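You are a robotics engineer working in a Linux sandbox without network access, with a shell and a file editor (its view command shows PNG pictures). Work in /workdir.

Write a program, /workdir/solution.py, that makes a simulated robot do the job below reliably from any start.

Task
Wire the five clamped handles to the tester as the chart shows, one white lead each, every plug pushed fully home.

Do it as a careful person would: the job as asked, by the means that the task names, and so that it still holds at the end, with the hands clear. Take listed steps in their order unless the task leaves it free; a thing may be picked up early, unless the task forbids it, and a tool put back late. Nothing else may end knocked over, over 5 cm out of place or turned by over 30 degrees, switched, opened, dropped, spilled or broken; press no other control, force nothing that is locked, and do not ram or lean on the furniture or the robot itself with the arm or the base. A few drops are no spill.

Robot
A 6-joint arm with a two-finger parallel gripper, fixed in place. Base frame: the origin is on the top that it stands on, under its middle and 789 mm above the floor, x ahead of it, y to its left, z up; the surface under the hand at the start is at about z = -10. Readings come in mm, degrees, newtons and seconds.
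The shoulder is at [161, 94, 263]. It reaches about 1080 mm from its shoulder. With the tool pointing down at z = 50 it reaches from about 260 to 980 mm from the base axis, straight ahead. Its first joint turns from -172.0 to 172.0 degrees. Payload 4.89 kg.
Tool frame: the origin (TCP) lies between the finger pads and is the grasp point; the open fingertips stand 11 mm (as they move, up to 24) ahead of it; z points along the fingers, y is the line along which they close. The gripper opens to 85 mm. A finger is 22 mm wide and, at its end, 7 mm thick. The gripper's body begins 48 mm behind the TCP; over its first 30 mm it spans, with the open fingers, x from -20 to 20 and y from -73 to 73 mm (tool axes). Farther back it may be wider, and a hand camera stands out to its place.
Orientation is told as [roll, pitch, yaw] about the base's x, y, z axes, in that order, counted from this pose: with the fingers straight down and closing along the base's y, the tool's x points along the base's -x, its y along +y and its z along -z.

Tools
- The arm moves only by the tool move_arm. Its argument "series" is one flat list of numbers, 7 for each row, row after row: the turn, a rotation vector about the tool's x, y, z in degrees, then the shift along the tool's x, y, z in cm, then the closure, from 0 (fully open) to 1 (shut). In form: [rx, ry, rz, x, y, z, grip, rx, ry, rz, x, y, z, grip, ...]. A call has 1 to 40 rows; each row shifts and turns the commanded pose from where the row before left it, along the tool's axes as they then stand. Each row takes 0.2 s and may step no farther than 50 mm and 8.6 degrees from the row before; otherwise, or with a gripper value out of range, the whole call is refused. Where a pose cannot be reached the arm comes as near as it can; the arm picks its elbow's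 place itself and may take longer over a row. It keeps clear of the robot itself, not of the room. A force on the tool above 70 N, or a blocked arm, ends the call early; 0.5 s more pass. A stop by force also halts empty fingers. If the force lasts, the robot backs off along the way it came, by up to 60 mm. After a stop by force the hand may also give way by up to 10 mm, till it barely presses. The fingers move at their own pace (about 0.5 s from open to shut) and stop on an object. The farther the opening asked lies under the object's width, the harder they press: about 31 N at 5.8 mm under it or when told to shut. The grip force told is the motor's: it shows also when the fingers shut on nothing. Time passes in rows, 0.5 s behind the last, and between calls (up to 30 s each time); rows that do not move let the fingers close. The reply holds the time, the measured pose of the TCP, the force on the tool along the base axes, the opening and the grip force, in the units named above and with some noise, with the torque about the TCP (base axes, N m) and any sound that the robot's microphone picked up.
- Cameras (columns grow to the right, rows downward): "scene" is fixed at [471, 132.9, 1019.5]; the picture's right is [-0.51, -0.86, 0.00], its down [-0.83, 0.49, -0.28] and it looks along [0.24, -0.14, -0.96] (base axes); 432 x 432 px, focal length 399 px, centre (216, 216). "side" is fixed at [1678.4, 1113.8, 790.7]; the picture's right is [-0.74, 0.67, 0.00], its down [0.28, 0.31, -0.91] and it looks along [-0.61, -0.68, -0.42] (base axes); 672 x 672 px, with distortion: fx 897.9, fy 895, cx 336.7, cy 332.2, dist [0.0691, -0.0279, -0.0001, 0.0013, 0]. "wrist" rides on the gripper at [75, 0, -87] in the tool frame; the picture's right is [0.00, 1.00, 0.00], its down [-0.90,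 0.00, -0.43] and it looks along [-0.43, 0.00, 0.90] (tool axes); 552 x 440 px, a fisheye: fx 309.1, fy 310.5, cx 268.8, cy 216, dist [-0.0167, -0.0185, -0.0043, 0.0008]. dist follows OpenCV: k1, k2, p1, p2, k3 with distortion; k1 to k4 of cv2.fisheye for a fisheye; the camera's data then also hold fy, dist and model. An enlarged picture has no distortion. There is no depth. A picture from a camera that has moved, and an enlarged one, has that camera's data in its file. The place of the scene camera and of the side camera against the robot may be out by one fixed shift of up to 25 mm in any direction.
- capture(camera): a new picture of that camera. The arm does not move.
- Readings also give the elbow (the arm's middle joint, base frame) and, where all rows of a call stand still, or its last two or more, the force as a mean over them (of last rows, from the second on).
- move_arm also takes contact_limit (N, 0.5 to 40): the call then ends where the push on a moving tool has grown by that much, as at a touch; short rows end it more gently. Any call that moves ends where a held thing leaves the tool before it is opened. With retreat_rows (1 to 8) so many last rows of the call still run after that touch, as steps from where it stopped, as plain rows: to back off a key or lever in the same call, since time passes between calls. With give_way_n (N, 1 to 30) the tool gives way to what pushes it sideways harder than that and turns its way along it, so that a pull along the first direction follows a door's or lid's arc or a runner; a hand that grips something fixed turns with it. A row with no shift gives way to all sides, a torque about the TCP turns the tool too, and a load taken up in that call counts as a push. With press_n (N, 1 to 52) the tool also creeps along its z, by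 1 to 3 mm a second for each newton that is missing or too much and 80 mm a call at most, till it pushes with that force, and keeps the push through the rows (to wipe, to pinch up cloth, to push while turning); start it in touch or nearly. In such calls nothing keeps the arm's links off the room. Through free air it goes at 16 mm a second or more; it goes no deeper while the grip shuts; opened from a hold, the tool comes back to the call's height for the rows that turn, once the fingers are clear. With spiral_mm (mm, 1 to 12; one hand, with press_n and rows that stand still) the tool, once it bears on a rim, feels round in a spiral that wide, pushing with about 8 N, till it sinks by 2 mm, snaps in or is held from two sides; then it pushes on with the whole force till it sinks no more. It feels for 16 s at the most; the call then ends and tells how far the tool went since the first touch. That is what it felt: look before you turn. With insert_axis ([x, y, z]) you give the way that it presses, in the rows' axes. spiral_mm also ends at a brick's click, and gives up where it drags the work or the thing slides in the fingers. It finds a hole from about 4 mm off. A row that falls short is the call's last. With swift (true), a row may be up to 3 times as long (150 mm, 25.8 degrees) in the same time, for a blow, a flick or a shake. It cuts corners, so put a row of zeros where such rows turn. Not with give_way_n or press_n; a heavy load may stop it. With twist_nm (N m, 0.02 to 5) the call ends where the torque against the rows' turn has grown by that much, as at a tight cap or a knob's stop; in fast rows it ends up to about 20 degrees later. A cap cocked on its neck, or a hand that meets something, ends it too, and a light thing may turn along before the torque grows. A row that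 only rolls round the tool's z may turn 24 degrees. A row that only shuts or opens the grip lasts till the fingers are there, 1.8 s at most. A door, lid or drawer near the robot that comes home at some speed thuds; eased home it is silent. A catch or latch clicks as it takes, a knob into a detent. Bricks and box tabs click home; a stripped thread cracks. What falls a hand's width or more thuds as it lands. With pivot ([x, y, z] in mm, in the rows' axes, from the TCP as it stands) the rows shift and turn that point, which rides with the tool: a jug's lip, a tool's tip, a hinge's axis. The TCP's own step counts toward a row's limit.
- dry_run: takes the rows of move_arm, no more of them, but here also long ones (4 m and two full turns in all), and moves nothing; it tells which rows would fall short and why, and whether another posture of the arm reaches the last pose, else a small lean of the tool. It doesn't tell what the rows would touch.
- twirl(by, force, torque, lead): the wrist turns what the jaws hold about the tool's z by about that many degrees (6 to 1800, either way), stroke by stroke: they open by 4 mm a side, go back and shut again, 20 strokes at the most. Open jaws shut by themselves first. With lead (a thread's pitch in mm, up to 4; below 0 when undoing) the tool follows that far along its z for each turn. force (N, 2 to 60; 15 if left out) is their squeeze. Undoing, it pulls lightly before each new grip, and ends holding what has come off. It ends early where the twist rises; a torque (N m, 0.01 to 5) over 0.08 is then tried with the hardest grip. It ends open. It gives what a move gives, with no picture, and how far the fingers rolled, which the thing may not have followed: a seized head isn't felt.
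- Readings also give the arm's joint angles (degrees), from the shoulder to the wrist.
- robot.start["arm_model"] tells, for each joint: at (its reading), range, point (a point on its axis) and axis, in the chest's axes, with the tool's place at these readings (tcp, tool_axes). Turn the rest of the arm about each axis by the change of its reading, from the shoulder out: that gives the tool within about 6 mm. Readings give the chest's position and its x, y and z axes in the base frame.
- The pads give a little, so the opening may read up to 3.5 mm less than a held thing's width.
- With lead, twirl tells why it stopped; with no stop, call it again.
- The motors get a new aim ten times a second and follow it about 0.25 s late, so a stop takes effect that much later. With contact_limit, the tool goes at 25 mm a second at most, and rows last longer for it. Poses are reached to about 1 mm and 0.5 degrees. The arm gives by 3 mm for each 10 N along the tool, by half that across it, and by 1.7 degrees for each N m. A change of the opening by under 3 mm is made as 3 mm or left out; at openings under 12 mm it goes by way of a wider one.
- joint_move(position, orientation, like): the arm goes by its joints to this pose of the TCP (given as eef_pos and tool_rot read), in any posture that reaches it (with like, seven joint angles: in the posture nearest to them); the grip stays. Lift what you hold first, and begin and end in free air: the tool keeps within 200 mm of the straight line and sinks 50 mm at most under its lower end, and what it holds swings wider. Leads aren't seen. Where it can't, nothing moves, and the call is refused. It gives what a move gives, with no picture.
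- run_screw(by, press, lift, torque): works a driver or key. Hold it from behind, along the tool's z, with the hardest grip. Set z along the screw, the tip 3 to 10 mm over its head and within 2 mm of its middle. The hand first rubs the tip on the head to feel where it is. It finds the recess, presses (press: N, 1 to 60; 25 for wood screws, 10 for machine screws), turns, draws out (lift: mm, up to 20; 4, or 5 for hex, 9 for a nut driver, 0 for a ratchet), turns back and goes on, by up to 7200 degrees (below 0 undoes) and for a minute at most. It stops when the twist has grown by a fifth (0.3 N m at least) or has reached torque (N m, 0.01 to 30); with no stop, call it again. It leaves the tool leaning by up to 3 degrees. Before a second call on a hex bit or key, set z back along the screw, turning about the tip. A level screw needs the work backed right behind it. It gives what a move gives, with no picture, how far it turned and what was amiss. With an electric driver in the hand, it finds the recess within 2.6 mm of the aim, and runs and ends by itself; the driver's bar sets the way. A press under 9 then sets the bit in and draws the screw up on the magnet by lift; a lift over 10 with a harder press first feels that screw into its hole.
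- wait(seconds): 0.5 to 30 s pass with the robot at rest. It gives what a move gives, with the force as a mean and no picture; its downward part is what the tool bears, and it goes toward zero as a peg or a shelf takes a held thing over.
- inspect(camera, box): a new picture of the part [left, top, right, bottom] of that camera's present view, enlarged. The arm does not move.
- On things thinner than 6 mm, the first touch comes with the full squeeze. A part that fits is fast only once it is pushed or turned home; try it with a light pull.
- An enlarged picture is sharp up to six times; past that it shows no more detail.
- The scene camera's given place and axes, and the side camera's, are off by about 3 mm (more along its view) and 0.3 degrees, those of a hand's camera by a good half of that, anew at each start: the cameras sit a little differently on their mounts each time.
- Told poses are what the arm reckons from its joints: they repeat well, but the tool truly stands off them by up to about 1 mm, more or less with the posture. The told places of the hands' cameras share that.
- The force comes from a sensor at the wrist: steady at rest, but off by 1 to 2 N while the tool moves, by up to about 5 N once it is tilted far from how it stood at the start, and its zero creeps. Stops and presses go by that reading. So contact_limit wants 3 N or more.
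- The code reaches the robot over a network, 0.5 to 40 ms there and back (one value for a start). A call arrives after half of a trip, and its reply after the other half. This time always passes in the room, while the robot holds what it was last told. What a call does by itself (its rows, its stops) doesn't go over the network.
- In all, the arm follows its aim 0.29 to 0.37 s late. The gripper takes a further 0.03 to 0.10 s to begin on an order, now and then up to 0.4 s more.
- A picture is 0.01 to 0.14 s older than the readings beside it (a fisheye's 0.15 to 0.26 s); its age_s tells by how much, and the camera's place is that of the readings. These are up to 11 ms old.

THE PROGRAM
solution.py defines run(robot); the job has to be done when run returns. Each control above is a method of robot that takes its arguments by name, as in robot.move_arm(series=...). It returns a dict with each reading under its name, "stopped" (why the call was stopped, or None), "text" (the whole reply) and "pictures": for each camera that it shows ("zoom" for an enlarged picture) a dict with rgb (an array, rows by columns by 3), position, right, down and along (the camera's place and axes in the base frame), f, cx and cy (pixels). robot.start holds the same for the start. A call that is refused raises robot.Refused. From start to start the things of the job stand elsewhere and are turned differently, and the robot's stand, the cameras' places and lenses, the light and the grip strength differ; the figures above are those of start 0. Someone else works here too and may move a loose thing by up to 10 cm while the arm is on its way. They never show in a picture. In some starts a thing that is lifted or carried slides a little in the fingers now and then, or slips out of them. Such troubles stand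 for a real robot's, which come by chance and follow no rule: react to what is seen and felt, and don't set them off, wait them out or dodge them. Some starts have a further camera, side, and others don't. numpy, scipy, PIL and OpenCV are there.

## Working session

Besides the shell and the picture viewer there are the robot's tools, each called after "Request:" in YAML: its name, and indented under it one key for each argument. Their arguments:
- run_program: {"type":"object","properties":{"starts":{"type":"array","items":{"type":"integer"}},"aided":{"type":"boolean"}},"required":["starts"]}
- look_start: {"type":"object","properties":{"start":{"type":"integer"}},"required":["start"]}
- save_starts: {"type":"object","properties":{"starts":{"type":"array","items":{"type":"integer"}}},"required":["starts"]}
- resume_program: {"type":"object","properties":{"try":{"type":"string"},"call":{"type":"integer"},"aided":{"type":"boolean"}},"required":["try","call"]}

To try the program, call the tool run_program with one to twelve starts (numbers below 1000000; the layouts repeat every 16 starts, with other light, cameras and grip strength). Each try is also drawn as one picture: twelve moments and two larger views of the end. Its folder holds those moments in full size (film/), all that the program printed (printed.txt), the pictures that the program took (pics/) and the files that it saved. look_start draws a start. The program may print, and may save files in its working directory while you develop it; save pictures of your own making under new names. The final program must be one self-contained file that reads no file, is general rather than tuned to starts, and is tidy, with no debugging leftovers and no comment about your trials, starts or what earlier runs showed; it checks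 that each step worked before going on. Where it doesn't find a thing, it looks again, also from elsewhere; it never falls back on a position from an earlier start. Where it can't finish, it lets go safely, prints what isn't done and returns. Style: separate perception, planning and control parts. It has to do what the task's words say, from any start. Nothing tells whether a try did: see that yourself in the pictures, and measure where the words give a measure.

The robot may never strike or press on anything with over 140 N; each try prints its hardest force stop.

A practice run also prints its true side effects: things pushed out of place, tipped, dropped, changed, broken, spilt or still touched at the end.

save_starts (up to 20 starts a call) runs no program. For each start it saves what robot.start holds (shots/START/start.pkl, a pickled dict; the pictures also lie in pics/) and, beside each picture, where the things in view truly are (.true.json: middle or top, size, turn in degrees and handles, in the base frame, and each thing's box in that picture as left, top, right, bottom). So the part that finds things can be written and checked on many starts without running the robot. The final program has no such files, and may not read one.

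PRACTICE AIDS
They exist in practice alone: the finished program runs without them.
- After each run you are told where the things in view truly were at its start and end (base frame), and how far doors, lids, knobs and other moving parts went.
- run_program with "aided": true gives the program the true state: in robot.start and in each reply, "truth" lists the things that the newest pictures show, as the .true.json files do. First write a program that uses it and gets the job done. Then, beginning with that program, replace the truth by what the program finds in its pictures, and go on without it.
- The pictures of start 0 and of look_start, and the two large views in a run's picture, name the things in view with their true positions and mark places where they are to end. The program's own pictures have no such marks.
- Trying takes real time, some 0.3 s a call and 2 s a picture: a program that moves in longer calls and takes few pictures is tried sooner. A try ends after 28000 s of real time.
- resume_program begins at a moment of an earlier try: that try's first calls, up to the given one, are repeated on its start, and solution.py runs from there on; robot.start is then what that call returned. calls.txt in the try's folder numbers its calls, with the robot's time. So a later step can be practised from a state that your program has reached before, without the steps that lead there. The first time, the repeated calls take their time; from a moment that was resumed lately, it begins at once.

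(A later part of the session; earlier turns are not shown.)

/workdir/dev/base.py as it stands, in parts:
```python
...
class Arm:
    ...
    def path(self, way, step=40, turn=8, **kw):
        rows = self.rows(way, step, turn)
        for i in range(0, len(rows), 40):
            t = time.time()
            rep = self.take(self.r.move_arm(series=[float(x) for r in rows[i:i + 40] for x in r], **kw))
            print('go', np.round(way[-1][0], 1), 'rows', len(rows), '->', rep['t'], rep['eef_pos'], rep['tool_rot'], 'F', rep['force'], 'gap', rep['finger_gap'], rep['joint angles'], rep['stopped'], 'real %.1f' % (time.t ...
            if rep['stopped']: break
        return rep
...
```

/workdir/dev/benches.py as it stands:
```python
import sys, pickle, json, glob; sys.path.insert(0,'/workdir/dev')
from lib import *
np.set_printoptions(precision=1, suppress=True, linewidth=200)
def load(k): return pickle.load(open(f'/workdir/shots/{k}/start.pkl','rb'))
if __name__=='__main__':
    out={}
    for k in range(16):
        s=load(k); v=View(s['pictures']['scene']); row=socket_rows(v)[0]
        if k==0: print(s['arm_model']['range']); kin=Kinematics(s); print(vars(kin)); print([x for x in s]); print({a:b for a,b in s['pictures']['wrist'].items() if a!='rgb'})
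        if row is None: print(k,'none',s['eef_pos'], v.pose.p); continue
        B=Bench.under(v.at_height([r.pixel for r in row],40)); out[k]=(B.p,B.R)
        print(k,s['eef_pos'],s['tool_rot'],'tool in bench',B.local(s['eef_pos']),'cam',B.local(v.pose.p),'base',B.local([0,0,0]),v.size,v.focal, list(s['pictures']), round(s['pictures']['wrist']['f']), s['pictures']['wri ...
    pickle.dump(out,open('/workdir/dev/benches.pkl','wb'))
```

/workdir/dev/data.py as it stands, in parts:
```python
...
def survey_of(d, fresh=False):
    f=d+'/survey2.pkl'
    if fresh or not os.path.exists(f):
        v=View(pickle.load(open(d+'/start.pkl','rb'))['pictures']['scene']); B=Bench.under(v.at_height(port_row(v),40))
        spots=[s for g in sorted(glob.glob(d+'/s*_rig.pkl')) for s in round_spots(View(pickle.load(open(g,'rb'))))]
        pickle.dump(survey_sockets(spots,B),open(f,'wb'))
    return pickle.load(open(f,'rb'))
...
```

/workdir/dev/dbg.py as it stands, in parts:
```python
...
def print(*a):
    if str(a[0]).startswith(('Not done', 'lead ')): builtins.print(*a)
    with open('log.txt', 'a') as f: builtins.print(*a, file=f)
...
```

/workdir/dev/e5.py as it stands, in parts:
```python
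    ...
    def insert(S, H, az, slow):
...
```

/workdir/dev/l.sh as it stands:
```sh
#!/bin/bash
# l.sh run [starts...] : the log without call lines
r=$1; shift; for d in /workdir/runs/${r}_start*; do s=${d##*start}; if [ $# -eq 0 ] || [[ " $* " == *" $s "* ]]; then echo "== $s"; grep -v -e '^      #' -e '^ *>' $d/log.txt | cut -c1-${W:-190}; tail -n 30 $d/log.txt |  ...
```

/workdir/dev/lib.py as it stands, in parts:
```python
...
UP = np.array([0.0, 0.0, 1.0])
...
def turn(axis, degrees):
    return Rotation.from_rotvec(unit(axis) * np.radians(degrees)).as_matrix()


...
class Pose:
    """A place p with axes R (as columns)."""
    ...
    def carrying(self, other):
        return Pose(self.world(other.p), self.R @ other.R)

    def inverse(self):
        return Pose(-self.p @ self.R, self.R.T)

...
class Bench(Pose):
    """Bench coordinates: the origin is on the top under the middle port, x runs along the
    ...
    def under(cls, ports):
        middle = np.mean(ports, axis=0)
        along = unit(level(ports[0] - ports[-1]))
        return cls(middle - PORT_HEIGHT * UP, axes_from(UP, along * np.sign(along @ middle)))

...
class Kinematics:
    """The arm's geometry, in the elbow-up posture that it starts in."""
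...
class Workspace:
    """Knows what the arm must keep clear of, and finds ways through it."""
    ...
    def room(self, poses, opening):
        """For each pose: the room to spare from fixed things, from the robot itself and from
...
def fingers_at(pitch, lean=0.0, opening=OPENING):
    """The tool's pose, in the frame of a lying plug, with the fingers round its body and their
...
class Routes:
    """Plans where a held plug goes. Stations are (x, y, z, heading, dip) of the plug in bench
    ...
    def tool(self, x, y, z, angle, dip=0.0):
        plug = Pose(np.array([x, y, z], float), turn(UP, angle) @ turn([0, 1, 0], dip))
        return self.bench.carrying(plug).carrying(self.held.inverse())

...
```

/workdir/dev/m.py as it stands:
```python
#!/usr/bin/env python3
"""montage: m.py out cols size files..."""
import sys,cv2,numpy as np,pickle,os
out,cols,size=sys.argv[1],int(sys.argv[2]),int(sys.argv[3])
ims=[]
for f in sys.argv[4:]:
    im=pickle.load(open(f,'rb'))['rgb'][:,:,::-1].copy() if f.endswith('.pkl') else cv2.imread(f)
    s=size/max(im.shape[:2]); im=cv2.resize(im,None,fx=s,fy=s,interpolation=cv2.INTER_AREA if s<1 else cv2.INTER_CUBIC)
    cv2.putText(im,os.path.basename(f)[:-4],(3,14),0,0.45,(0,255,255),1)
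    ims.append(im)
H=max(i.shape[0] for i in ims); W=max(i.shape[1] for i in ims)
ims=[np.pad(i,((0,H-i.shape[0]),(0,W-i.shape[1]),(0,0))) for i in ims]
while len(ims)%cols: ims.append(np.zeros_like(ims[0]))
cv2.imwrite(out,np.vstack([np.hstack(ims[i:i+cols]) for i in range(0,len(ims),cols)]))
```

Request:
run_program:
  starts: [32,33,36,39]
  aided: true

```text
start 32: the program ran to its end; ended at 299 s after 201 calls; force stops 0; side effects: none; picture: runs/011_start32/film.png
truly, at the start (base frame, mm): white lead middle [1053.0, 20.0, -7.0]; white plug middle [1012.0, 134.0, -3.0], turned -154.0 degrees; white plug middle [1017.0, 99.0, -3.0], turned -172.0 degrees; white lead middle [1014.0, -43.0, -7.0]; white plug middle [1001.0, 72.0, -3.0], turned -172.0 degrees; white plug middle [922.0, 7.0, -3.0], turned -109.0 degrees; white lead middle [919.0, 2.0, -5.0]; white plug middle [908.0, 120.0, -3.0], turned -149.0 degrees; white plug middle [836.0, 71.0, -3.0], turned -169.0 degrees; white lead middle [442.0, -88.0, -7.0]; white plug middle [467.0, 3.0, -3.0], turned -145.0 degrees; white plug middle [409.0, 10.0, -3.0], turned -174.0 degrees; white lead middle [338.0, 11.0, -6.0]; white plug middle [452.0, 50.0, -3.0], turned 119.0 degrees; white plug middle [392.0, 81.0, -3.0], turned 133.0 degrees
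truly, at the end (base frame, mm): white lead middle [1053.0, 20.0, -7.0]; white plug middle [1012.0, 134.0, -3.0], turned -154.0 degrees; white plug middle [1017.0, 99.0, -3.0], turned -172.0 degrees; white lead middle [1014.0, -43.0, -7.0]; white plug middle [1001.0, 72.0, -3.0], turned -172.0 degrees; white plug middle [922.0, 7.0, -3.0], turned -109.0 degrees; white lead middle [919.0, 2.0, -5.0]; white plug middle [908.0, 120.0, -3.0], turned -149.0 degrees; white plug middle [836.0, 71.0, -3.0], turned -169.0 degrees; white lead middle [440.0, -87.0, -7.0]; white plug middle [467.0, 3.0, -3.0], turned -146.0 degrees; white plug middle [402.0, 15.0, -3.0], turned -176.0 degrees; white lead middle [757.0, 39.0, 35.0]; white plug middle [785.0, -11.0, 53.0], turned -175.0 degrees; white plug middle [618.0, 74.0, -3.0], turned 103.0 degrees
lead 1: there is no room to grasp the plug
lead 1: there is no room to grasp the plug
lead 1: there is no room to grasp the plug
Not done: too many setbacks

start 33: the program ran to its end; ended at 311 s after 212 calls; force stops 0; side effects: none; picture: runs/011_start33/film.png
truly, at the start (base frame, mm): white lead middle [681.0, -787.0, -3.0]; white plug middle [772.0, -755.0, 0.0], turned 137.0 degrees; white plug middle [762.0, -701.0, 0.0], turned 138.0 degrees; white lead middle [632.0, -687.0, -2.0]; white plug middle [741.0, -642.0, 0.0], turned 103.0 degrees; white plug middle [693.0, -612.0, 0.0], turned 122.0 degrees; white lead middle [569.0, -684.0, -1.0]; white plug middle [632.0, -631.0, 1.0], turned 118.0 degrees; white plug middle [658.0, -609.0, 0.0], turned 117.0 degrees; white lead middle [238.0, -373.0, -3.0]; white plug middle [329.0, -309.0, 0.0], turned 122.0 degrees; white plug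 middle [287.0, -303.0, 0.0], turned 148.0 degrees; white lead middle [107.0, -369.0, -4.0]; white plug middle [183.0, -322.0, 0.0], turned 145.0 degrees; white plug middle [174.0, -266.0, 0.0], turned 121.0 degrees
truly, at the end (base frame, mm): white lead middle [681.0, -787.0, -3.0]; white plug middle [772.0, -755.0, 0.0], turned 137.0 degrees; white plug middle [762.0, -701.0, 0.0], turned 138.0 degrees; white lead middle [632.0, -687.0, -2.0]; white plug middle [741.0, -642.0, 0.0], turned 103.0 degrees; white plug middle [693.0, -612.0, 0.0], turned 122.0 degrees; white lead middle [569.0, -684.0, -1.0]; white plug middle [632.0, -631.0, 1.0], turned 118.0 degrees; white plug middle [658.0, -609.0, 0.0], turned 117.0 degrees; white lead middle [553.0, -517.0, 31.0]; white plug middle [506.0, -591.0, 56.0], turned -136.0 degrees; white plug middle [465.0, -409.0, 0.0], turned 53.0 degrees; white lead middle [107.0, -369.0, -4.0]; white plug middle [183.0, -322.0, 0.0], turned 145.0 degrees; white plug middle [174.0, -266.0, 0.0], turned 121.0 degrees
lead 1: there is no room to grasp the plug
lead 1: there is no room to grasp the plug
lead 1: there is no room to grasp the plug
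Not done: too many setbacks

start 36: the program ran to its end; ended at 240 s after 148 calls; force stops 0; side effects: bi lead5 a is still touched; picture: runs/011_start36/film.png
truly, at the start (base frame, mm): white lead middle [1044.0, -83.0, 3.0]; white plug middle [1075.0, 22.0, 6.0], turned 172.0 degrees; white plug middle [1036.0, 23.0, 6.0], turned 174.0 degrees; white lead middle [1002.0, -68.0, 3.0]; white plug middle [994.0, 40.0, 6.0], turned -170.0 degrees; white plug middle [956.0, 30.0, 6.0], turned -164.0 degrees; white lead middle [853.0, -45.0, 2.0]; white plug middle [868.0, 43.0, 6.0], turned 153.0 degrees; white plug middle [868.0, 64.0, 6.0], turned 136.0 degrees; white lead middle [416.0, -65.0, 2.0]; white plug middle [458.0, -3.0, 6.0], turned -137.0 degrees; white plug middle [407.0, 59.0, 6.0], turned -174.0 degrees; white lead middle [351.0, -206.0, 2.0]; white plug middle [431.0, -144.0, 6.0], turned 107.0 degrees; white plug middle [331.0, -85.0, 6.0], turned -180.0 degrees
truly, at the end (base frame, mm): white lead middle [1044.0, -83.0, 3.0]; white plug middle [1075.0, 22.0, 6.0], turned 172.0 degrees; white plug middle [1036.0, 23.0, 6.0], turned 174.0 degrees; white lead middle [1002.0, -68.0, 3.0]; white plug middle [994.0, 40.0, 6.0], turned -170.0 degrees; white plug middle [956.0, 30.0, 6.0], turned -164.0 degrees; white lead middle [853.0, -45.0, 2.0]; white plug middle [868.0, 43.0, 6.0], turned 153.0 degrees; white plug middle [868.0, 64.0, 6.0], turned 136.0 degrees; white lead middle [650.0, 98.0, 4.0]; white plug middle [796.0, 51.0, 8.0], turned -150.0 degrees; white plug middle [512.0, 7.0, 6.0], turned 124.0 degrees; white lead middle [734.0, -18.0, 92.0]; white plug middle [617.0, 46.0, 111.0], turned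 -83.0 degrees; white plug middle [788.0, -45.0, 62.0], turned 92.0 degrees
lead 1: the fingers did not close on the lead alone
lead 1: the fingers did not close on the lead alone
lead 1: a plug does not lie where it was expected
Not done: too many setbacks

start 39: the program ran to its end; ended at 285 s after 171 calls; force stops 0; side effects: none; picture: runs/011_start39/film.png
truly, at the start (base frame, mm): white lead middle [1062.0, -9.0, -6.0]; white plug middle [1061.0, 95.0, -3.0], turned -155.0 degrees; white plug middle [1041.0, 83.0, -4.0], turned -165.0 degrees; white lead middle [970.0, 78.0, -7.0]; white plug middle [1031.0, 176.0, -4.0], turned 168.0 degrees; white plug middle [981.0, 178.0, -4.0], turned 156.0 degrees; white lead middle [942.0, 104.0, -4.0]; white plug middle [888.0, 200.0, -4.0], turned -127.0 degrees; white plug middle [835.0, 147.0, -4.0], turned -127.0 degrees; white lead middle [373.0, -9.0, -7.0]; white plug middle [450.0, 68.0, -4.0], turned 145.0 degrees; white plug middle [417.0, 90.0, -4.0], turned 146.0 degrees; white lead middle [443.0, 91.0, -1.0]; white plug middle [399.0, 195.0, -4.0], turned 167.0 degrees; white plug middle [382.0, 140.0, -4.0], turned -109.0 degrees
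truly, at the end (base frame, mm): white lead middle [1062.0, -9.0, -6.0]; white plug middle [1061.0, 95.0, -3.0], turned -155.0 degrees; white plug middle [1041.0, 83.0, -4.0], turned -165.0 degrees; white lead middle [970.0, 78.0, -7.0]; white plug middle [1031.0, 176.0, -4.0], turned 168.0 degrees; white plug middle [981.0, 178.0, -4.0], turned 156.0 degrees; white lead middle [942.0, 104.0, -4.0]; white plug middle [888.0, 200.0, -4.0], turned -127.0 degrees; white plug middle [835.0, 147.0, -4.0], turned -127.0 degrees; white lead middle [373.0, -9.0, -7.0]; white plug middle [450.0, 68.0, -4.0], turned 145.0 degrees; white plug middle [417.0, 90.0, -4.0], turned 146.0 degrees; white lead middle [684.0, 234.0, -36.0]; white plug middle [621.0, 181.0, 0.0], turned -16.0 degrees; white plug middle [620.0, 210.0, -4.0], turned -63.0 degrees
lead 1: the pin did not find the socket
lead 1: a plug does not lie where it was expected
lead 1: there is no clear way for the arm
Not done: too many setbacks
```

```bash
cd /workdir && dev/l.sh 011 32 36 39
```

```text
== 32
<survey @11 None [  60.7  -60.   121.1 -120.3    0.3] [-1.4 -0.6  0.6] 
  <look_over @14 (P(-207,81 h26 c246) P(-266,117 h40 c351+) P(-195,33 h122 c21) P(-253,45 h92 c180))  
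  <look_over @17 (P(176,76 h97 c354+) P(259,7 h157 c351+) P(252,122 h118 c354+) P(342,67 h95 c351+) P(358,129 h113 c351+) P(359,93 h94 c351+))  
  <choose_lead @17 P(-207,81 h26 c246)  cpu1.6
  <approach @19 (P(-210,81 h26 c60) Grasp(z[ 0.  0. -1.] w12 o26 c0 cost0.0))  
  <lay_tail @28 None x-158 tail [-177.   127.8] 
  <put_down @34 P(125,92 h-53 c60)  
 <fetch_lead @34 P(125,92 h-53 c60)  
  <approach @38 (P(126,91 h-52 c30) Grasp(z[ 0.4 -0.6 -0.7] w12 o26 c0 cost0.0))  
  <nose_up @39 -10.32 TRUE [0.4 1.1 2.4] tilt 80 
 <take_plug @44 Pose([-1.6 -0.  23.5] 34.9)  
  <plug_advance @46 (0.10 0.62) TRUE [ 0.7 -0.1  1.2] tilt 1 
  <push_home @55 (7.93 True)  
  <plug_advance @58 (-1.60 0.55) TRUE [-0.8 -0.5  0.2] tilt 1 
 <plug_in @59 (True 7.93 -1.60)  
  <look_over @64 (P(-261,51 h91 c171) P(-196,35 h120 c87) P(-31,108 h138 c51))  
 <find_free_end @64 P(-31,108 h138 c51)  
  <approach @64 (P(-31,108 h138 c51) None)  
  <approach @66 (P(-32,104 h137 c60) Grasp(z[ 0.  0. -1.] w12 o26 c0 cost0.0))  
  <put_down @77 P(-38,96 h-178 c42)  
  <approach @77 (P(-38,96 h-178 c42) None)  
  <approach @79 (P(-37,95 h-178 c42) Grasp(z[-0.3 -0.1 -1. ] w12 o26 c0 cost1.8))  
  <put_down @90 P(-39,97 h-175 c6)  
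  <approach @90 (P(-39,97 h-175 c6) None)  
  <approach @92 (P(-38,96 h-175 c42) Grasp(z[ 0.  -0.1 -1. ] w12 o26 c0 cost1.4))  
  <put_down @103 P(-39,96 h-172 c18)  
 !!SETBACK take_plug @103 there is no room to grasp the plug
lead 1: there is no room to grasp the plug
  <look_over @110 (P(-38,95 h-173 c45) P(-260,49 h90 c180) P(-195,33 h120 c87))  
 <find_free_end @110 P(-38,95 h-173 c45)  
  <approach @110 (P(-38,95 h-173 c45) None)  
  <approach @112 (P(-39,95 h-173 c45) Grasp(z[-0.2 -0.1 -1. ] w12 o26 c0 cost1.5))  
  <put_down @123 P(-38,97 h-171 c6)  
  <approach @123 (P(-38,97 h-171 c6) None)  
  <approach @125 (P(-37,97 h-171 c42) Grasp(z[ 0.  -0.1 -1. ] w12 o26 c0 cost1.1))  
  <put_down @136 P(-39,96 h-170 c15)  
  <approach @136 (P(-39,96 h-170 c15) None)  
  <approach @138 (P(-39,95 h-171 c42) Grasp(z[-0.2 -0.2 -1. ] w12 o26 c0 cost1.5))  
  <put_down @149 P(-39,96 h-170 c6)  
 !!SETBACK take_plug @149 there is no room to grasp the plug
lead 1: there is no room to grasp the plug
  <look_over @156 (P(-260,49 h91 c180) P(-37,96 h-170 c45) P(-195,33 h120 c87))  
 <find_free_end @156 P(-37,96 h-170 c45)  
  <approach @156 (P(-37,96 h-170 c45) None)  
  <approach @158 (P(-38,95 h-170 c45) Grasp(z[-0.2 -0.2 -1. ] w12 o26 c0 cost1.5))  
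  <put_down @169 P(-40,96 h-170 c9)  
  <approach @169 (P(-40,96 h-170 c9) None)  
  <approach @171 (P(-38,95 h-170 c42) Grasp(z[-0.2 -0.2 -1. ] w12 o26 c0 cost1.5))  
  <put_down @182 P(-40,97 h-169 c9)  
  <approach @182 (P(-40,97 h-169 c9) None)  
  <approach @184 (P(-39,96 h-169 c42) Grasp(z[ 0.  -0.1 -1. ] w12 o26 c0 cost1.2))  
  <put_down @195 P(-39,97 h-169 c15)  
 !!SETBACK take_plug @195 there is no room to grasp the plug
lead 1: there is no room to grasp the plug
!!SETBACK wire @199 too many setbacks
Not done: too many setbacks
      #199 t298.8 r343 n3  [-3
== 36
<survey @11 None [  59.7  -59.9  119.6 -119.7   -0.1] [-0.7  1.2 -0.5] 
  <look_over @14 (P(-338,-26 h88 c63) P(-208,53 h131 c351+) P(-258,117 h94 c348+) P(-241,-87 h20 c30))  
  <look_over @17 (P(291,68 h104 c351+) P(329,77 h99 c351+) P(203,84 h61 c183) P(203,105 h44 c348+) P(371,59 h82 c348+) P(409,57 h80 c348+))  
  <choose_lead @17 P(-208,53 h131 c351+)  cpu1.6
  <approach @19 (P(-208,52 h131 c30) Grasp(z[ 0.  0. -1.] w12 o26 c0 cost0.0))  
  <lay_tail @29 None x-164 tail [-151.6   64.3] 
  <put_down @35 P(129,97 h-63 c48)  
 <fetch_lead @35 P(129,97 h-63 c48)  
  <approach @39 (P(130,94 h-64 c30) Grasp(z[ 0.3 -0.6 -0.7] w12 o26 c0 cost0.0))  
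  <nose_up @40 -0.61 TRUE [-0.2 -0.3  2.4] tilt 90 
 !!SETBACK take_plug @45 the fingers did not close on the lead alone
lead 1: the fingers did not close on the lead alone
  <look_over @52 (P(-154,62 h-151 c141) P(-339,-26 h89 c63) P(-242,-88 h19 c30))  
  <look_over @55 (P(291,68 h104 c351+) P(130,95 h-63 c117) P(329,76 h99 c351+) P(203,105 h45 c348+) P(203,84 h61 c183) P(370,59 h82 c348+) P(409,57 h80 c348+))  
  <choose_lead @55 P(130,95 h-63 c117)  cpu1.6
  <approach @57 (P(129,97 h-63 c39) Grasp(z[ 0.  0. -1.] w12 o26 c0 cost0.0))  
 !!SETBACK fetch_lead @62 the fingers did not close on the lead alone
lead 1: the fingers did not close on the lead alone
  <look_over @69 (P(-154,62 h-151 c141) P(-339,-26 h88 c63) P(-243,-88 h18 c30))  
  <look_over @72 (P(291,68 h104 c351+) P(131,95 h-63 c120) P(329,76 h99 c351+) P(203,84 h61 c183) P(203,105 h45 c348+) P(371,59 h82 c348+) P(409,57 h80 c348+))  
  <choose_lead @72 P(-339,-26 h88 c63)  cpu1.6
  <approach @74 (P(-339,-26 h88 c42) Grasp(z[-0.1  0.3 -1. ] w12 o26 c0 cost1.5))  
  <lay_tail @83 None x-100 tail [-103.   112.6] 
  <put_down @89 P(-29,91 h-67 c45)  
 <fetch_lead @89 P(-29,91 h-67 c45)  
  <approach @93 (P(-28,90 h-67 c30) Grasp(z[ 0.3 -0.6 -0.7] w12 o26 c0 cost0.0))  
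  <nose_up @94 6.77 TRUE [-0.2 -0.2  1.4] tilt 97 
 <take_plug @99 Pose([-2.7  0.  23.5] 51.6)  
  <plug_advance @101 (0.40 0.61) TRUE [-0.6 -0.5  0.3] tilt 1 
  <push_home @107 (9.73 True)  
  <plug_advance @110 (0.10 0.61) TRUE [-0.3  0.3 -0.4] tilt 0 
 <plug_in @111 (True 9.73 0.10)  
  <look_over @116 (P(-155,63 h-149 c189) P(-76,126 h179 c84))  
 <find_free_end @116 P(-76,126 h179 c84)  
  <approach @116 (P(-76,126 h179 c84) None)  
  <approach @118 (P(-74,122 h170 c42) Grasp(z[ 0.  0. -1.] w12 o26 c4 cost2.0))  
  <put_down @129 P(-39,96 h157 c45)  
  <approach @129 (P(-39,96 h157 c45) None)  
  <approach @131 (P(-37,89 h139 c30) Grasp(z[ 0.2 -0.2 -1. ] w12 o26 c0 cost0.6))  
  !!SETBACK put_down @142 a plug does not lie where it was expected
lead 1: a plug does not lie where it was expected
!!SETBACK wire @146 too many setbacks
Not done: too many setbacks
      #146 t240.0 r293 n2  [-4
== 39
<survey @11 None [  60.4  -60.6  121.1 -121.2   -0.1] [-1.6 -0.1  0.7] 
  <look_over @14 (P(-260,147 h75 c150) P(-279,93 h158 c111) P(-246,40 h54 c162) P(-214,16 h53 c132))  
  <look_over @17 (P(228,132 h141 c357+) P(172,79 h141 c357+) P(321,105 h64 c357+) P(400,17 h114 c165) P(372,101 h76 c357+) P(379,5 h103 c150))  
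  <choose_lead @17 P(-260,147 h75 c150)  cpu1.6
  <approach @19 (P(-261,145 h75 c42) Grasp(z[ 0.  0. -1.] w12 o26 c0 cost0.0))  
  <lay_tail @28 None x-141 tail [-154.7  100.5] 
  <put_down @34 P(129,100 h-58 c63)  
 <fetch_lead @34 P(129,100 h-58 c63)  
  <approach @38 (P(129,98 h-58 c33) Grasp(z[ 0.4 -0.6 -0.7] w12 o26 c0 cost0.0))  
  <nose_up @39 -0.18 TRUE [ 0.6 -0.3  0.4] tilt 90 
 <take_plug @44 Pose([-4.3 -0.  24.5] 44.8)  
  <plug_advance @46 (-0.10 0.62) TRUE [1.4 0.3 0.9] tilt 1 
  <push_home @56 (-0.84 False)  
  <push_home @68 (-1.84 False)  
  <push_home @79 (-2.49 False)  
  <push_home @90 (-2.50 False)  
  <push_home @101 (-2.43 False)  
 !!SETBACK plug_in @102 the pin did not find the socket
lead 1: the pin did not find the socket
  <look_over @111 (P(-247,41 h54 c165) P(-214,16 h53 c132) P(-57,132 h-145 c54))  
  <look_over @114 (P(228,131 h140 c357+) P(172,79 h141 c357+) P(94,103 h-153 c81) P(321,105 h64 c357+) P(399,17 h114 c165) P(372,101 h76 c354+) P(378,5 h103 c150))  
  <choose_lead @114 P(-57,132 h-145 c54)  cpu1.5
  <approach @116 (P(-59,132 h-143 c66) Grasp(z[ 0.  0. -1.] w12 o26 c0 cost0.0))  
  <lay_tail @124 None x-246 tail [-203.9  125.1] 
  !!SETBACK put_down @130 a plug does not lie where it was expected
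lead 1: a plug does not lie where it was expected
  <look_over @137 (P(-199,126 h-105 c312) P(-246,41 h54 c165) P(-214,16 h53 c132))  
  <look_over @140 (P(172,80 h141 c357+) P(228,132 h141 c357+) P(38,62 h-2 c45) P(320,105 h64 c354+) P(398,17 h113 c168) P(371,102 h76 c354+) P(377,6 h103 c153))  
  <choose_lead @140 P(-199,126 h-105 c312)  cpu1.5
  <approach @142 (P(-200,127 h-105 c36) Grasp(z[ 0.  0. -1.] w12 o26 c0 cost0.0))  
  <lay_tail @150 None x-100 tail [-31.2 132.3] 
  <put_down @156 P(-41,115 h-87 c3)  
 <fetch_lead @156 P(-41,115 h-87 c3)  
  <approach @160 (P(-40,114 h-91 c36) Grasp(z[-0.  -0.7 -0.7] w12 o26 c0 cost0.0))  
  <nose_up @161 -28.22 TRUE [ 0.  -0.5  6.4] tilt 70 
 <take_plug @166 Pose([ 0.2  0.  22.3] 16.7)  
lead 1: there is no clear way for the arm
!!SETBACK wire @169 too many setbacks
Not done: too many setbacks
      #169 t284.6 r350 n3  [-3
```

```bash
cd /workdir/runs && grep -E '#(4[1-5]|5[89]|6[0-2]) ' 011_start36/log.txt | cut -c7-150; echo; awk '/#45 /,/#82 /' 011_start39/log.txt | cut -c7-150; python3 ../dev/m.py ../v/a.png 4 400 011_start32/s028* 011_start32/s035* 011_start32/s060* 011_start32/s077* 011_start32/s104* 011_start36/s040*pkl 011_start39/s046*pkl 011_start39/s103* 011_start39/s130* 011_start39/s131* 011_start39/s157* 011_start36/s143*
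```

```text
#41 t68.9 r84 n3  [121.9 108.   40.6] F [-3.  -1.3 -1.3] g 26.0 J6 -118.7
#42 t72.6 r86 n16 4 [124.3 107.8  24.2] F [-2.6 -1.1 -0.4] g 25.7 J6 -118.8 stopped in row 16: touch
#43 t73.5 r87 n1  [123.1 108.7  25.4] F [-3.1 -1.3 -0.9] g 26.0 J6 -118.2
#44 t74.6 r87 n1  [123.1 108.7  25.3] F [-3.  -1.1 -1.2] g 16.7 J6 -118.2
#45 t75.7 r88 n1  [123.1 108.7  25.3] F [-3.2 -1.  -1.1] g 26.4 J6 -118.2
#58 t92.0 r103 n3  [128.9  97.2  39.2] F [-0.2 -0.1  0.4] g 26.4 J6 -125.5
#59 t95.4 r105 n15 4 [129.3  97.3  23.8] F [-0.8 -0.2  0.6] g 26.0 J6 -125.5 stopped in row 14: touch
#60 t96.2 r105 n1  [129.3  97.3  24.8] F [-0.2  0.1  0.1] g 26.4 J6 -125.1
#61 t97.3 r106 n1  [129.3  97.3  24.8] F [-0.4 -0.2  0.1] g 16.4 J6 -125.1
#62 t98.4 r107 n1  [129.3  97.3  24.7] F [-0.3 -0.4  0. ] g 26.0 J6 -125.1

#45 t90.9 r112 n36  [121.3  20.3  91.2] F [ 0.9  0.2 -1. ] g 12.0 J6 99.8
_in @45
g_advance @46 (-0.10 0.62) TRUE [1.4 0.3 0.9] tilt 1 
#47 t92.4 r114 n3  [121.4  20.6  87.2] F [ 0.8 -1.2  0.4] g 12.0 J6 99.8
#48 t93.6 r116 n8 4.0 [121.5  20.6  86.8] F [ 1.4 -1.   0.4] g 12.0 J6 99.8 stopped in row 3: touch
#49 t94.8 r116 n3  [121.6  20.7  86.8] F [-0.6 -1.1  4.4] g 12.0 J6 100.0
#50 t96.0 r117 n3  [121.5  20.6  86.7] F [-1.   0.8  6.5] g 12.0 J6 99.9
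#51 t97.0 r119 n2  [121.2  20.3  86.3] F [-1.3  0.9  8.9] g 12.0 J6 100.0
#52 t98.0 r119 n2  [121.1  20.2  86.1] F [ 0.6  0.3 10.3] g 12.0 J6 100.1
#53 t99.0 r120 n2  [121.   20.2  85.9] F [ 0.5  0.3 12.4] g 12.0 J6 100.2
#54 t100.3 r121 n3  [121.2  20.3  85.9] F [-3.9  0.4 15.2] g 12.0 J6 100.4
#55 t101.3 r122 n2  [121.   20.2  85.8] F [-1.4 -0.3 16.5] g 12.0 J6 100.4
#56 t102.3 r123 n2  [121.   20.2  85.8] F [ 0.7 -2.3 10.2] g 12.0 J6 100.2
h_home @56 (-0.84 False)  
#57 t103.1 r124 n1  [119.6  19.8  85.8] F [ 5.3 -2.1 -1.3] g 12.0 J6 99.8
#58 t104.3 r125 n3  [120.4  18.6  86.3] F [-0.5  1.  -2.5] g 12.0 J6 99.7
#59 t105.5 r126 n3  [122.   17.2  88.5] F [ 1.2 -0.2 -1.2] g 12.0 J6 99.9
#60 t106.8 r128 n3  [121.2  17.5  87.6] F [ 1.7 -0.6 -0.5] g 12.0 J6 99.8
#61 t107.9 r129 n8 4.0 [121.5  17.5  87.1] F [ 1.2 -0.7 -0.6] g 12.0 J6 99.8 stopped in row 3: touch
#62 t109.1 r129 n3  [121.5  17.5  87.1] F [0.1 1.4 3.5] g 12.0 J6 99.9
#63 t110.1 r130 n2  [121.5  17.5  87.1] F [0.2 1.3 3.6] g 12.0 J6 99.9
#64 t111.3 r131 n3  [121.3  17.7  87. ] F [2.5 1.2 7.1] g 12.0 J6 99.9
#65 t112.5 r132 n3  [121.5  17.8  86.9] F [-2.9  0.9 12.5] g 12.0 J6 100.3
#66 t113.5 r133 n2  [121.3  17.8  86.9] F [ 0.4  0.4 11.8] g 12.0 J6 100.2
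#67 t114.8 r134 n3  [121.3  18.   86.8] F [-0.8  0.6 16.3] g 12.0 J6 100.3
#68 t115.8 r135 n2  [120.5  18.3  86. ] F [ 4.  -2.   5.7] g 12.0 J6 99.8
h_home @68 (-1.84 False)  
#69 t116.6 r136 n1  [119.4  18.1  86.3] F [ 4.3 -1.3 -5.2] g 12.0 J6 99.5
#70 t117.8 r138 n3  [121.2  23.1  87.8] F [ 1.6  0.  -0.3] g 12.0 J6 100.2
#71 t119.0 r139 n3  [121.1  22.9  87.9] F [ 1.  -1.   1.6] g 12.0 J6 100.0
#72 t120.2 r140 n3  [121.1  23.   87.8] F [ 1.2 -0.3  1.2] g 12.0 J6 100.1
#73 t121.3 r140 n8 4.0 [121.1  23.2  87.9] F [ 1.9 -0.4 -0.7] g 12.0 J6 100.1 stopped in row 3: touch
#74 t122.5 r141 n3  [121.1  23.   87.8] F [1.2 1.  3.1] g 12.0 J6 100.1
#75 t123.7 r142 n3  [121.1  23.1  87.8] F [-0.5  1.   7.7] g 12.0 J6 100.2
#76 t124.9 r143 n3  [121.1  23.1  87.8] F [-1.9  3.1 12. ] g 12.0 J6 100.3
#77 t126.0 r144 n2  [121.2  23.2  87.7] F [-2.5  2.8 14.3] g 12.0 J6 100.4
#78 t127.0 r145 n2  [121.1  23.2  87.7] F [-0.4  2.4 16.3] g 12.0 J6 100.4
#79 t128.0 r145 n2  [121.   23.2  87.7] F [ 2.3 -2.   7.9] g 12.0 J6 100.4
h_home @79 (-2.49 False)  
#80 t128.8 r147 n1  [119.7  23.3  88.4] F [ 1.2 -1.  -1.5] g 12.0 J6 100.1
#81 t130.0 r148 n3  [120.8  15.   87.5] F [ 0.7  0.9 -0.8] g 12.0 J6 99.5
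#82 t131.2 r149 n3  [121.4  15.6  87.7] F [-1.   0.6  2.2] g 12.0 J6 99.6
```

View /workdir/v/a.png

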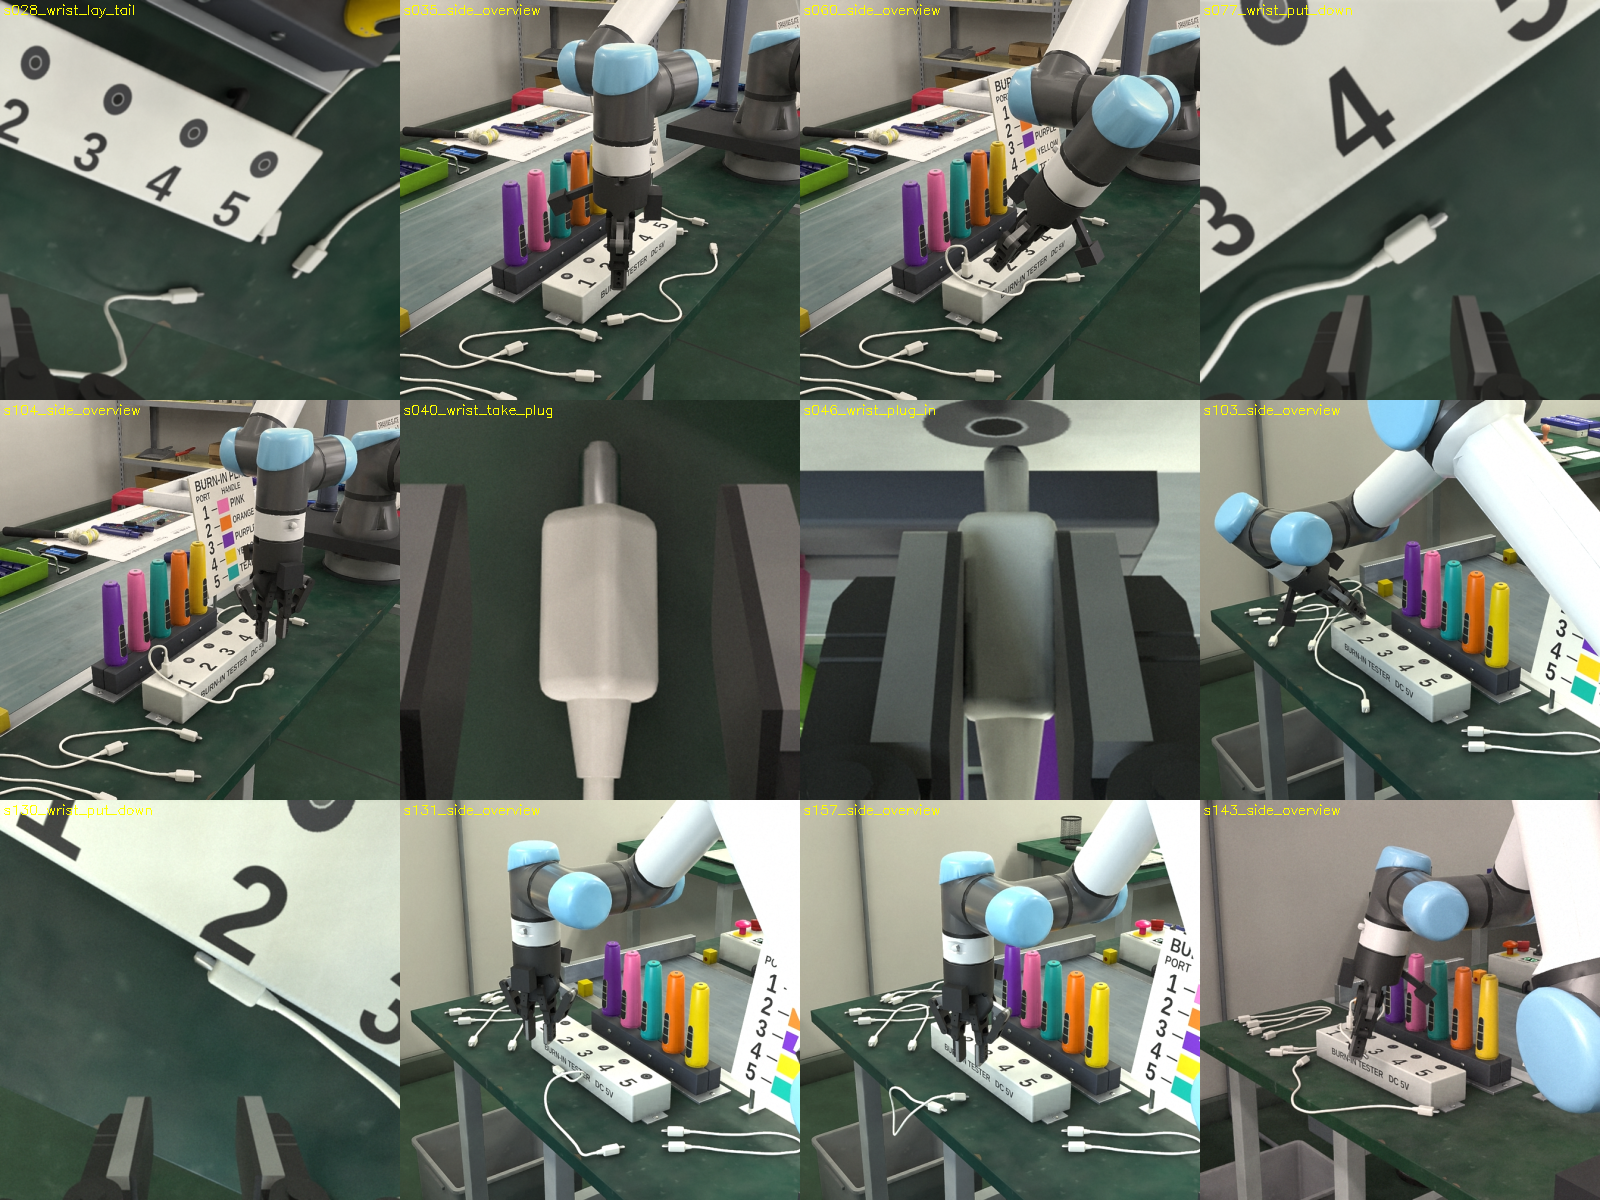

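```bash
cd /workdir
cat > /tmp/t9.py <<'E'
import sys; sys.path.insert(0,'/workdir/dev')
from data import *
Ws=[]
for k in (16,18,19,20,21,22,23,25,26,27):
    d=f'/workdir/runs/009_start{k}'; S=survey_of(d); B=Bench.under(S.ports); Ws.append((S,B,Workspace(Kinematics(load(k-16)),B)))
def F(slant,flip): return Pose(np.zeros(3),turn(UP,flip)).carrying(fingers_at(slant if flip==0 else -slant))
H=np.arange(-180,180,10)
def row(fn,op=26,need=3):
    n=sum((W.room(fn(S,B,W),op)[0]>need).astype(int) for S,B,W in Ws); return ''.join('#' if a==10 else '.' if a==0 else str(a) for a in n)
print(' '*10,'  '.join(['-180     -90      0        90       ']*4))
for flip in (0,180):
  for sl in (0,15,25,35,45):
    f=F(sl,flip)
    print('grasp%3d %2d'%(flip,sl),'  '.join(row(lambda S,B,W:[Routes(W,f.inverse()).tool(x,y,6,h) for h in H]) for x,y in ((120,105),(-50,85),(-50,125),(-280,100))))
for flip in (0,180):
  for sl in (-15,0,8,15,25,35,45):
    f=F(sl,flip)
    print('port %3d %3d'%(flip,sl),'  '.join(row(lambda S,B,W:[Routes(W,f.inverse()).tool(x,y,z,h,90) for h in H],26,1) for x,y,z in ((120,0,62),(0,0,62),(-120,0,62))))
for flip in (0,180):
  for sl in (-15,0,15,25,35,45):
    f=F(sl,flip)
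    print('hand %3d %3d'%(flip,sl),'  '.join(row(lambda S,B,W:[Routes(W,f.inverse()).tool(x,-102,194,h,90) for h in H],26,1) for x in (120,0,-60,-120)))
E
python3 /tmp/t9.py
```

```text
           -180     -90      0        90         -180     -90      0        90         -180     -90      0        90         -180     -90      0        90       
grasp  0  0 #################3.7################  .......#####.............#####......  #################3.7################  555555555555555533225555555555555555
grasp  0 15 #################3....###########...  .....#########.............7........  #################3.7################  ##########843331..........379#######
grasp  0 25 #################3.......7####......  ....###########.....................  #################327###777777#######  ###########5333...........167777####
grasp  0 35 .################3.........7........  ....###########.....................  #################327#774.....3######  ############433...........561..477##
grasp  0 45 ...168###########3..................  ...#############....................  #################3.4...............#  ############8331...................#
grasp180  0 .7#################################3  .......#####.............#####......  .7#################################3  225555555555555555555555555555555533
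grasp180 15 .7#################...###########...  .....#########.............7........  .7################################73  77########843331..........379####631
grasp180 25 .7################5......7####......  ....###########.....................  .7#####################777777#####61  57#########5333...........167777#53.
grasp180 35 .7################..................  ....###########.....................  .6###################.............3.  47##########433...........561..4....
grasp180 45 ...168############..................  ...#############....................  .27###############97................  .77#########8331....................
port   0 -15 ....................................  ....................................  ....................................
port   0   0 ....................................  ....................................  ....................................
port   0   8 ....................................  ....................................  ....................................
port   0  15 ....................................  ....................................  ....................................
port   0  25 .......................17#####3.....  ......................##########4...  ......................#########3....
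port   0  35 ......................17#########5..  .....................#############..  ..4..................###########3...
port   0  45 ....................15##########7...  ..................5################7  666...............7###############52
port 180 -15 ....................................  ....................................  ....................................
port 180   0 ....................................  ....................................  ....................................
port 180   8 ....................................  ....................................  ....................................
port 180  15 .........................53.........  ......................956#3.........  ......................####53........
port 180  25 ........................7#####3.....  .....................###########4...  .....................##########3....
port 180  35 ......................17#########5..  ..................###############83.  ..4...............##############3...
port 180  45 ....................15##########7...  .................#################34  666..............################532
hand   0 -15 ....................................  ....................................  ....................................  ....................................
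hand   0   0 ....................................  ....................................  ....................................  ....................................
hand   0  15 ....2.3##93.............75...77.....  ......9####3........2####3...7#5....  .....7#####3........7####3..375.....  ..........3.........7####3..473.....
hand   0  25 .....#####52...........1#######.....  .....7#######3......#############...  ......######4.......############6...  ..........##3.......###########4....
hand   0  35 ....4######4..........19#########...  ....7########91.....#############5..  ......#######3......#############7..  ..........###3......#############66.
hand   0  45 ..#########94........1###########7..  .2############3..4###############7..  .7...#########3..7###############761  ...........##4...7###############777
hand 180 -15 ....................................  ....................................  ....................................  ....................................
hand 180   0 ....................................  ....................................  ....................................  ....................................
hand 180  15 ....2.3##93..............2...77.....  ......9#####943.........63...7#5....  .....7###########...#42.73..375.....  ..........#######...##7##3..473.....
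hand 180  25 .....#####52............7######.....  .....7#######95442.8#9##########5...  ......############.#############3...  ..........########.############4....
hand 180  35 ....4######4..........19#########...  ....7###########9################...  ......##########################6...  ..........######################3.6.
hand 180  45 ..#########94........1###########1..  .2###############################...  .7...###########################8.61  ...........#####################4.77
```

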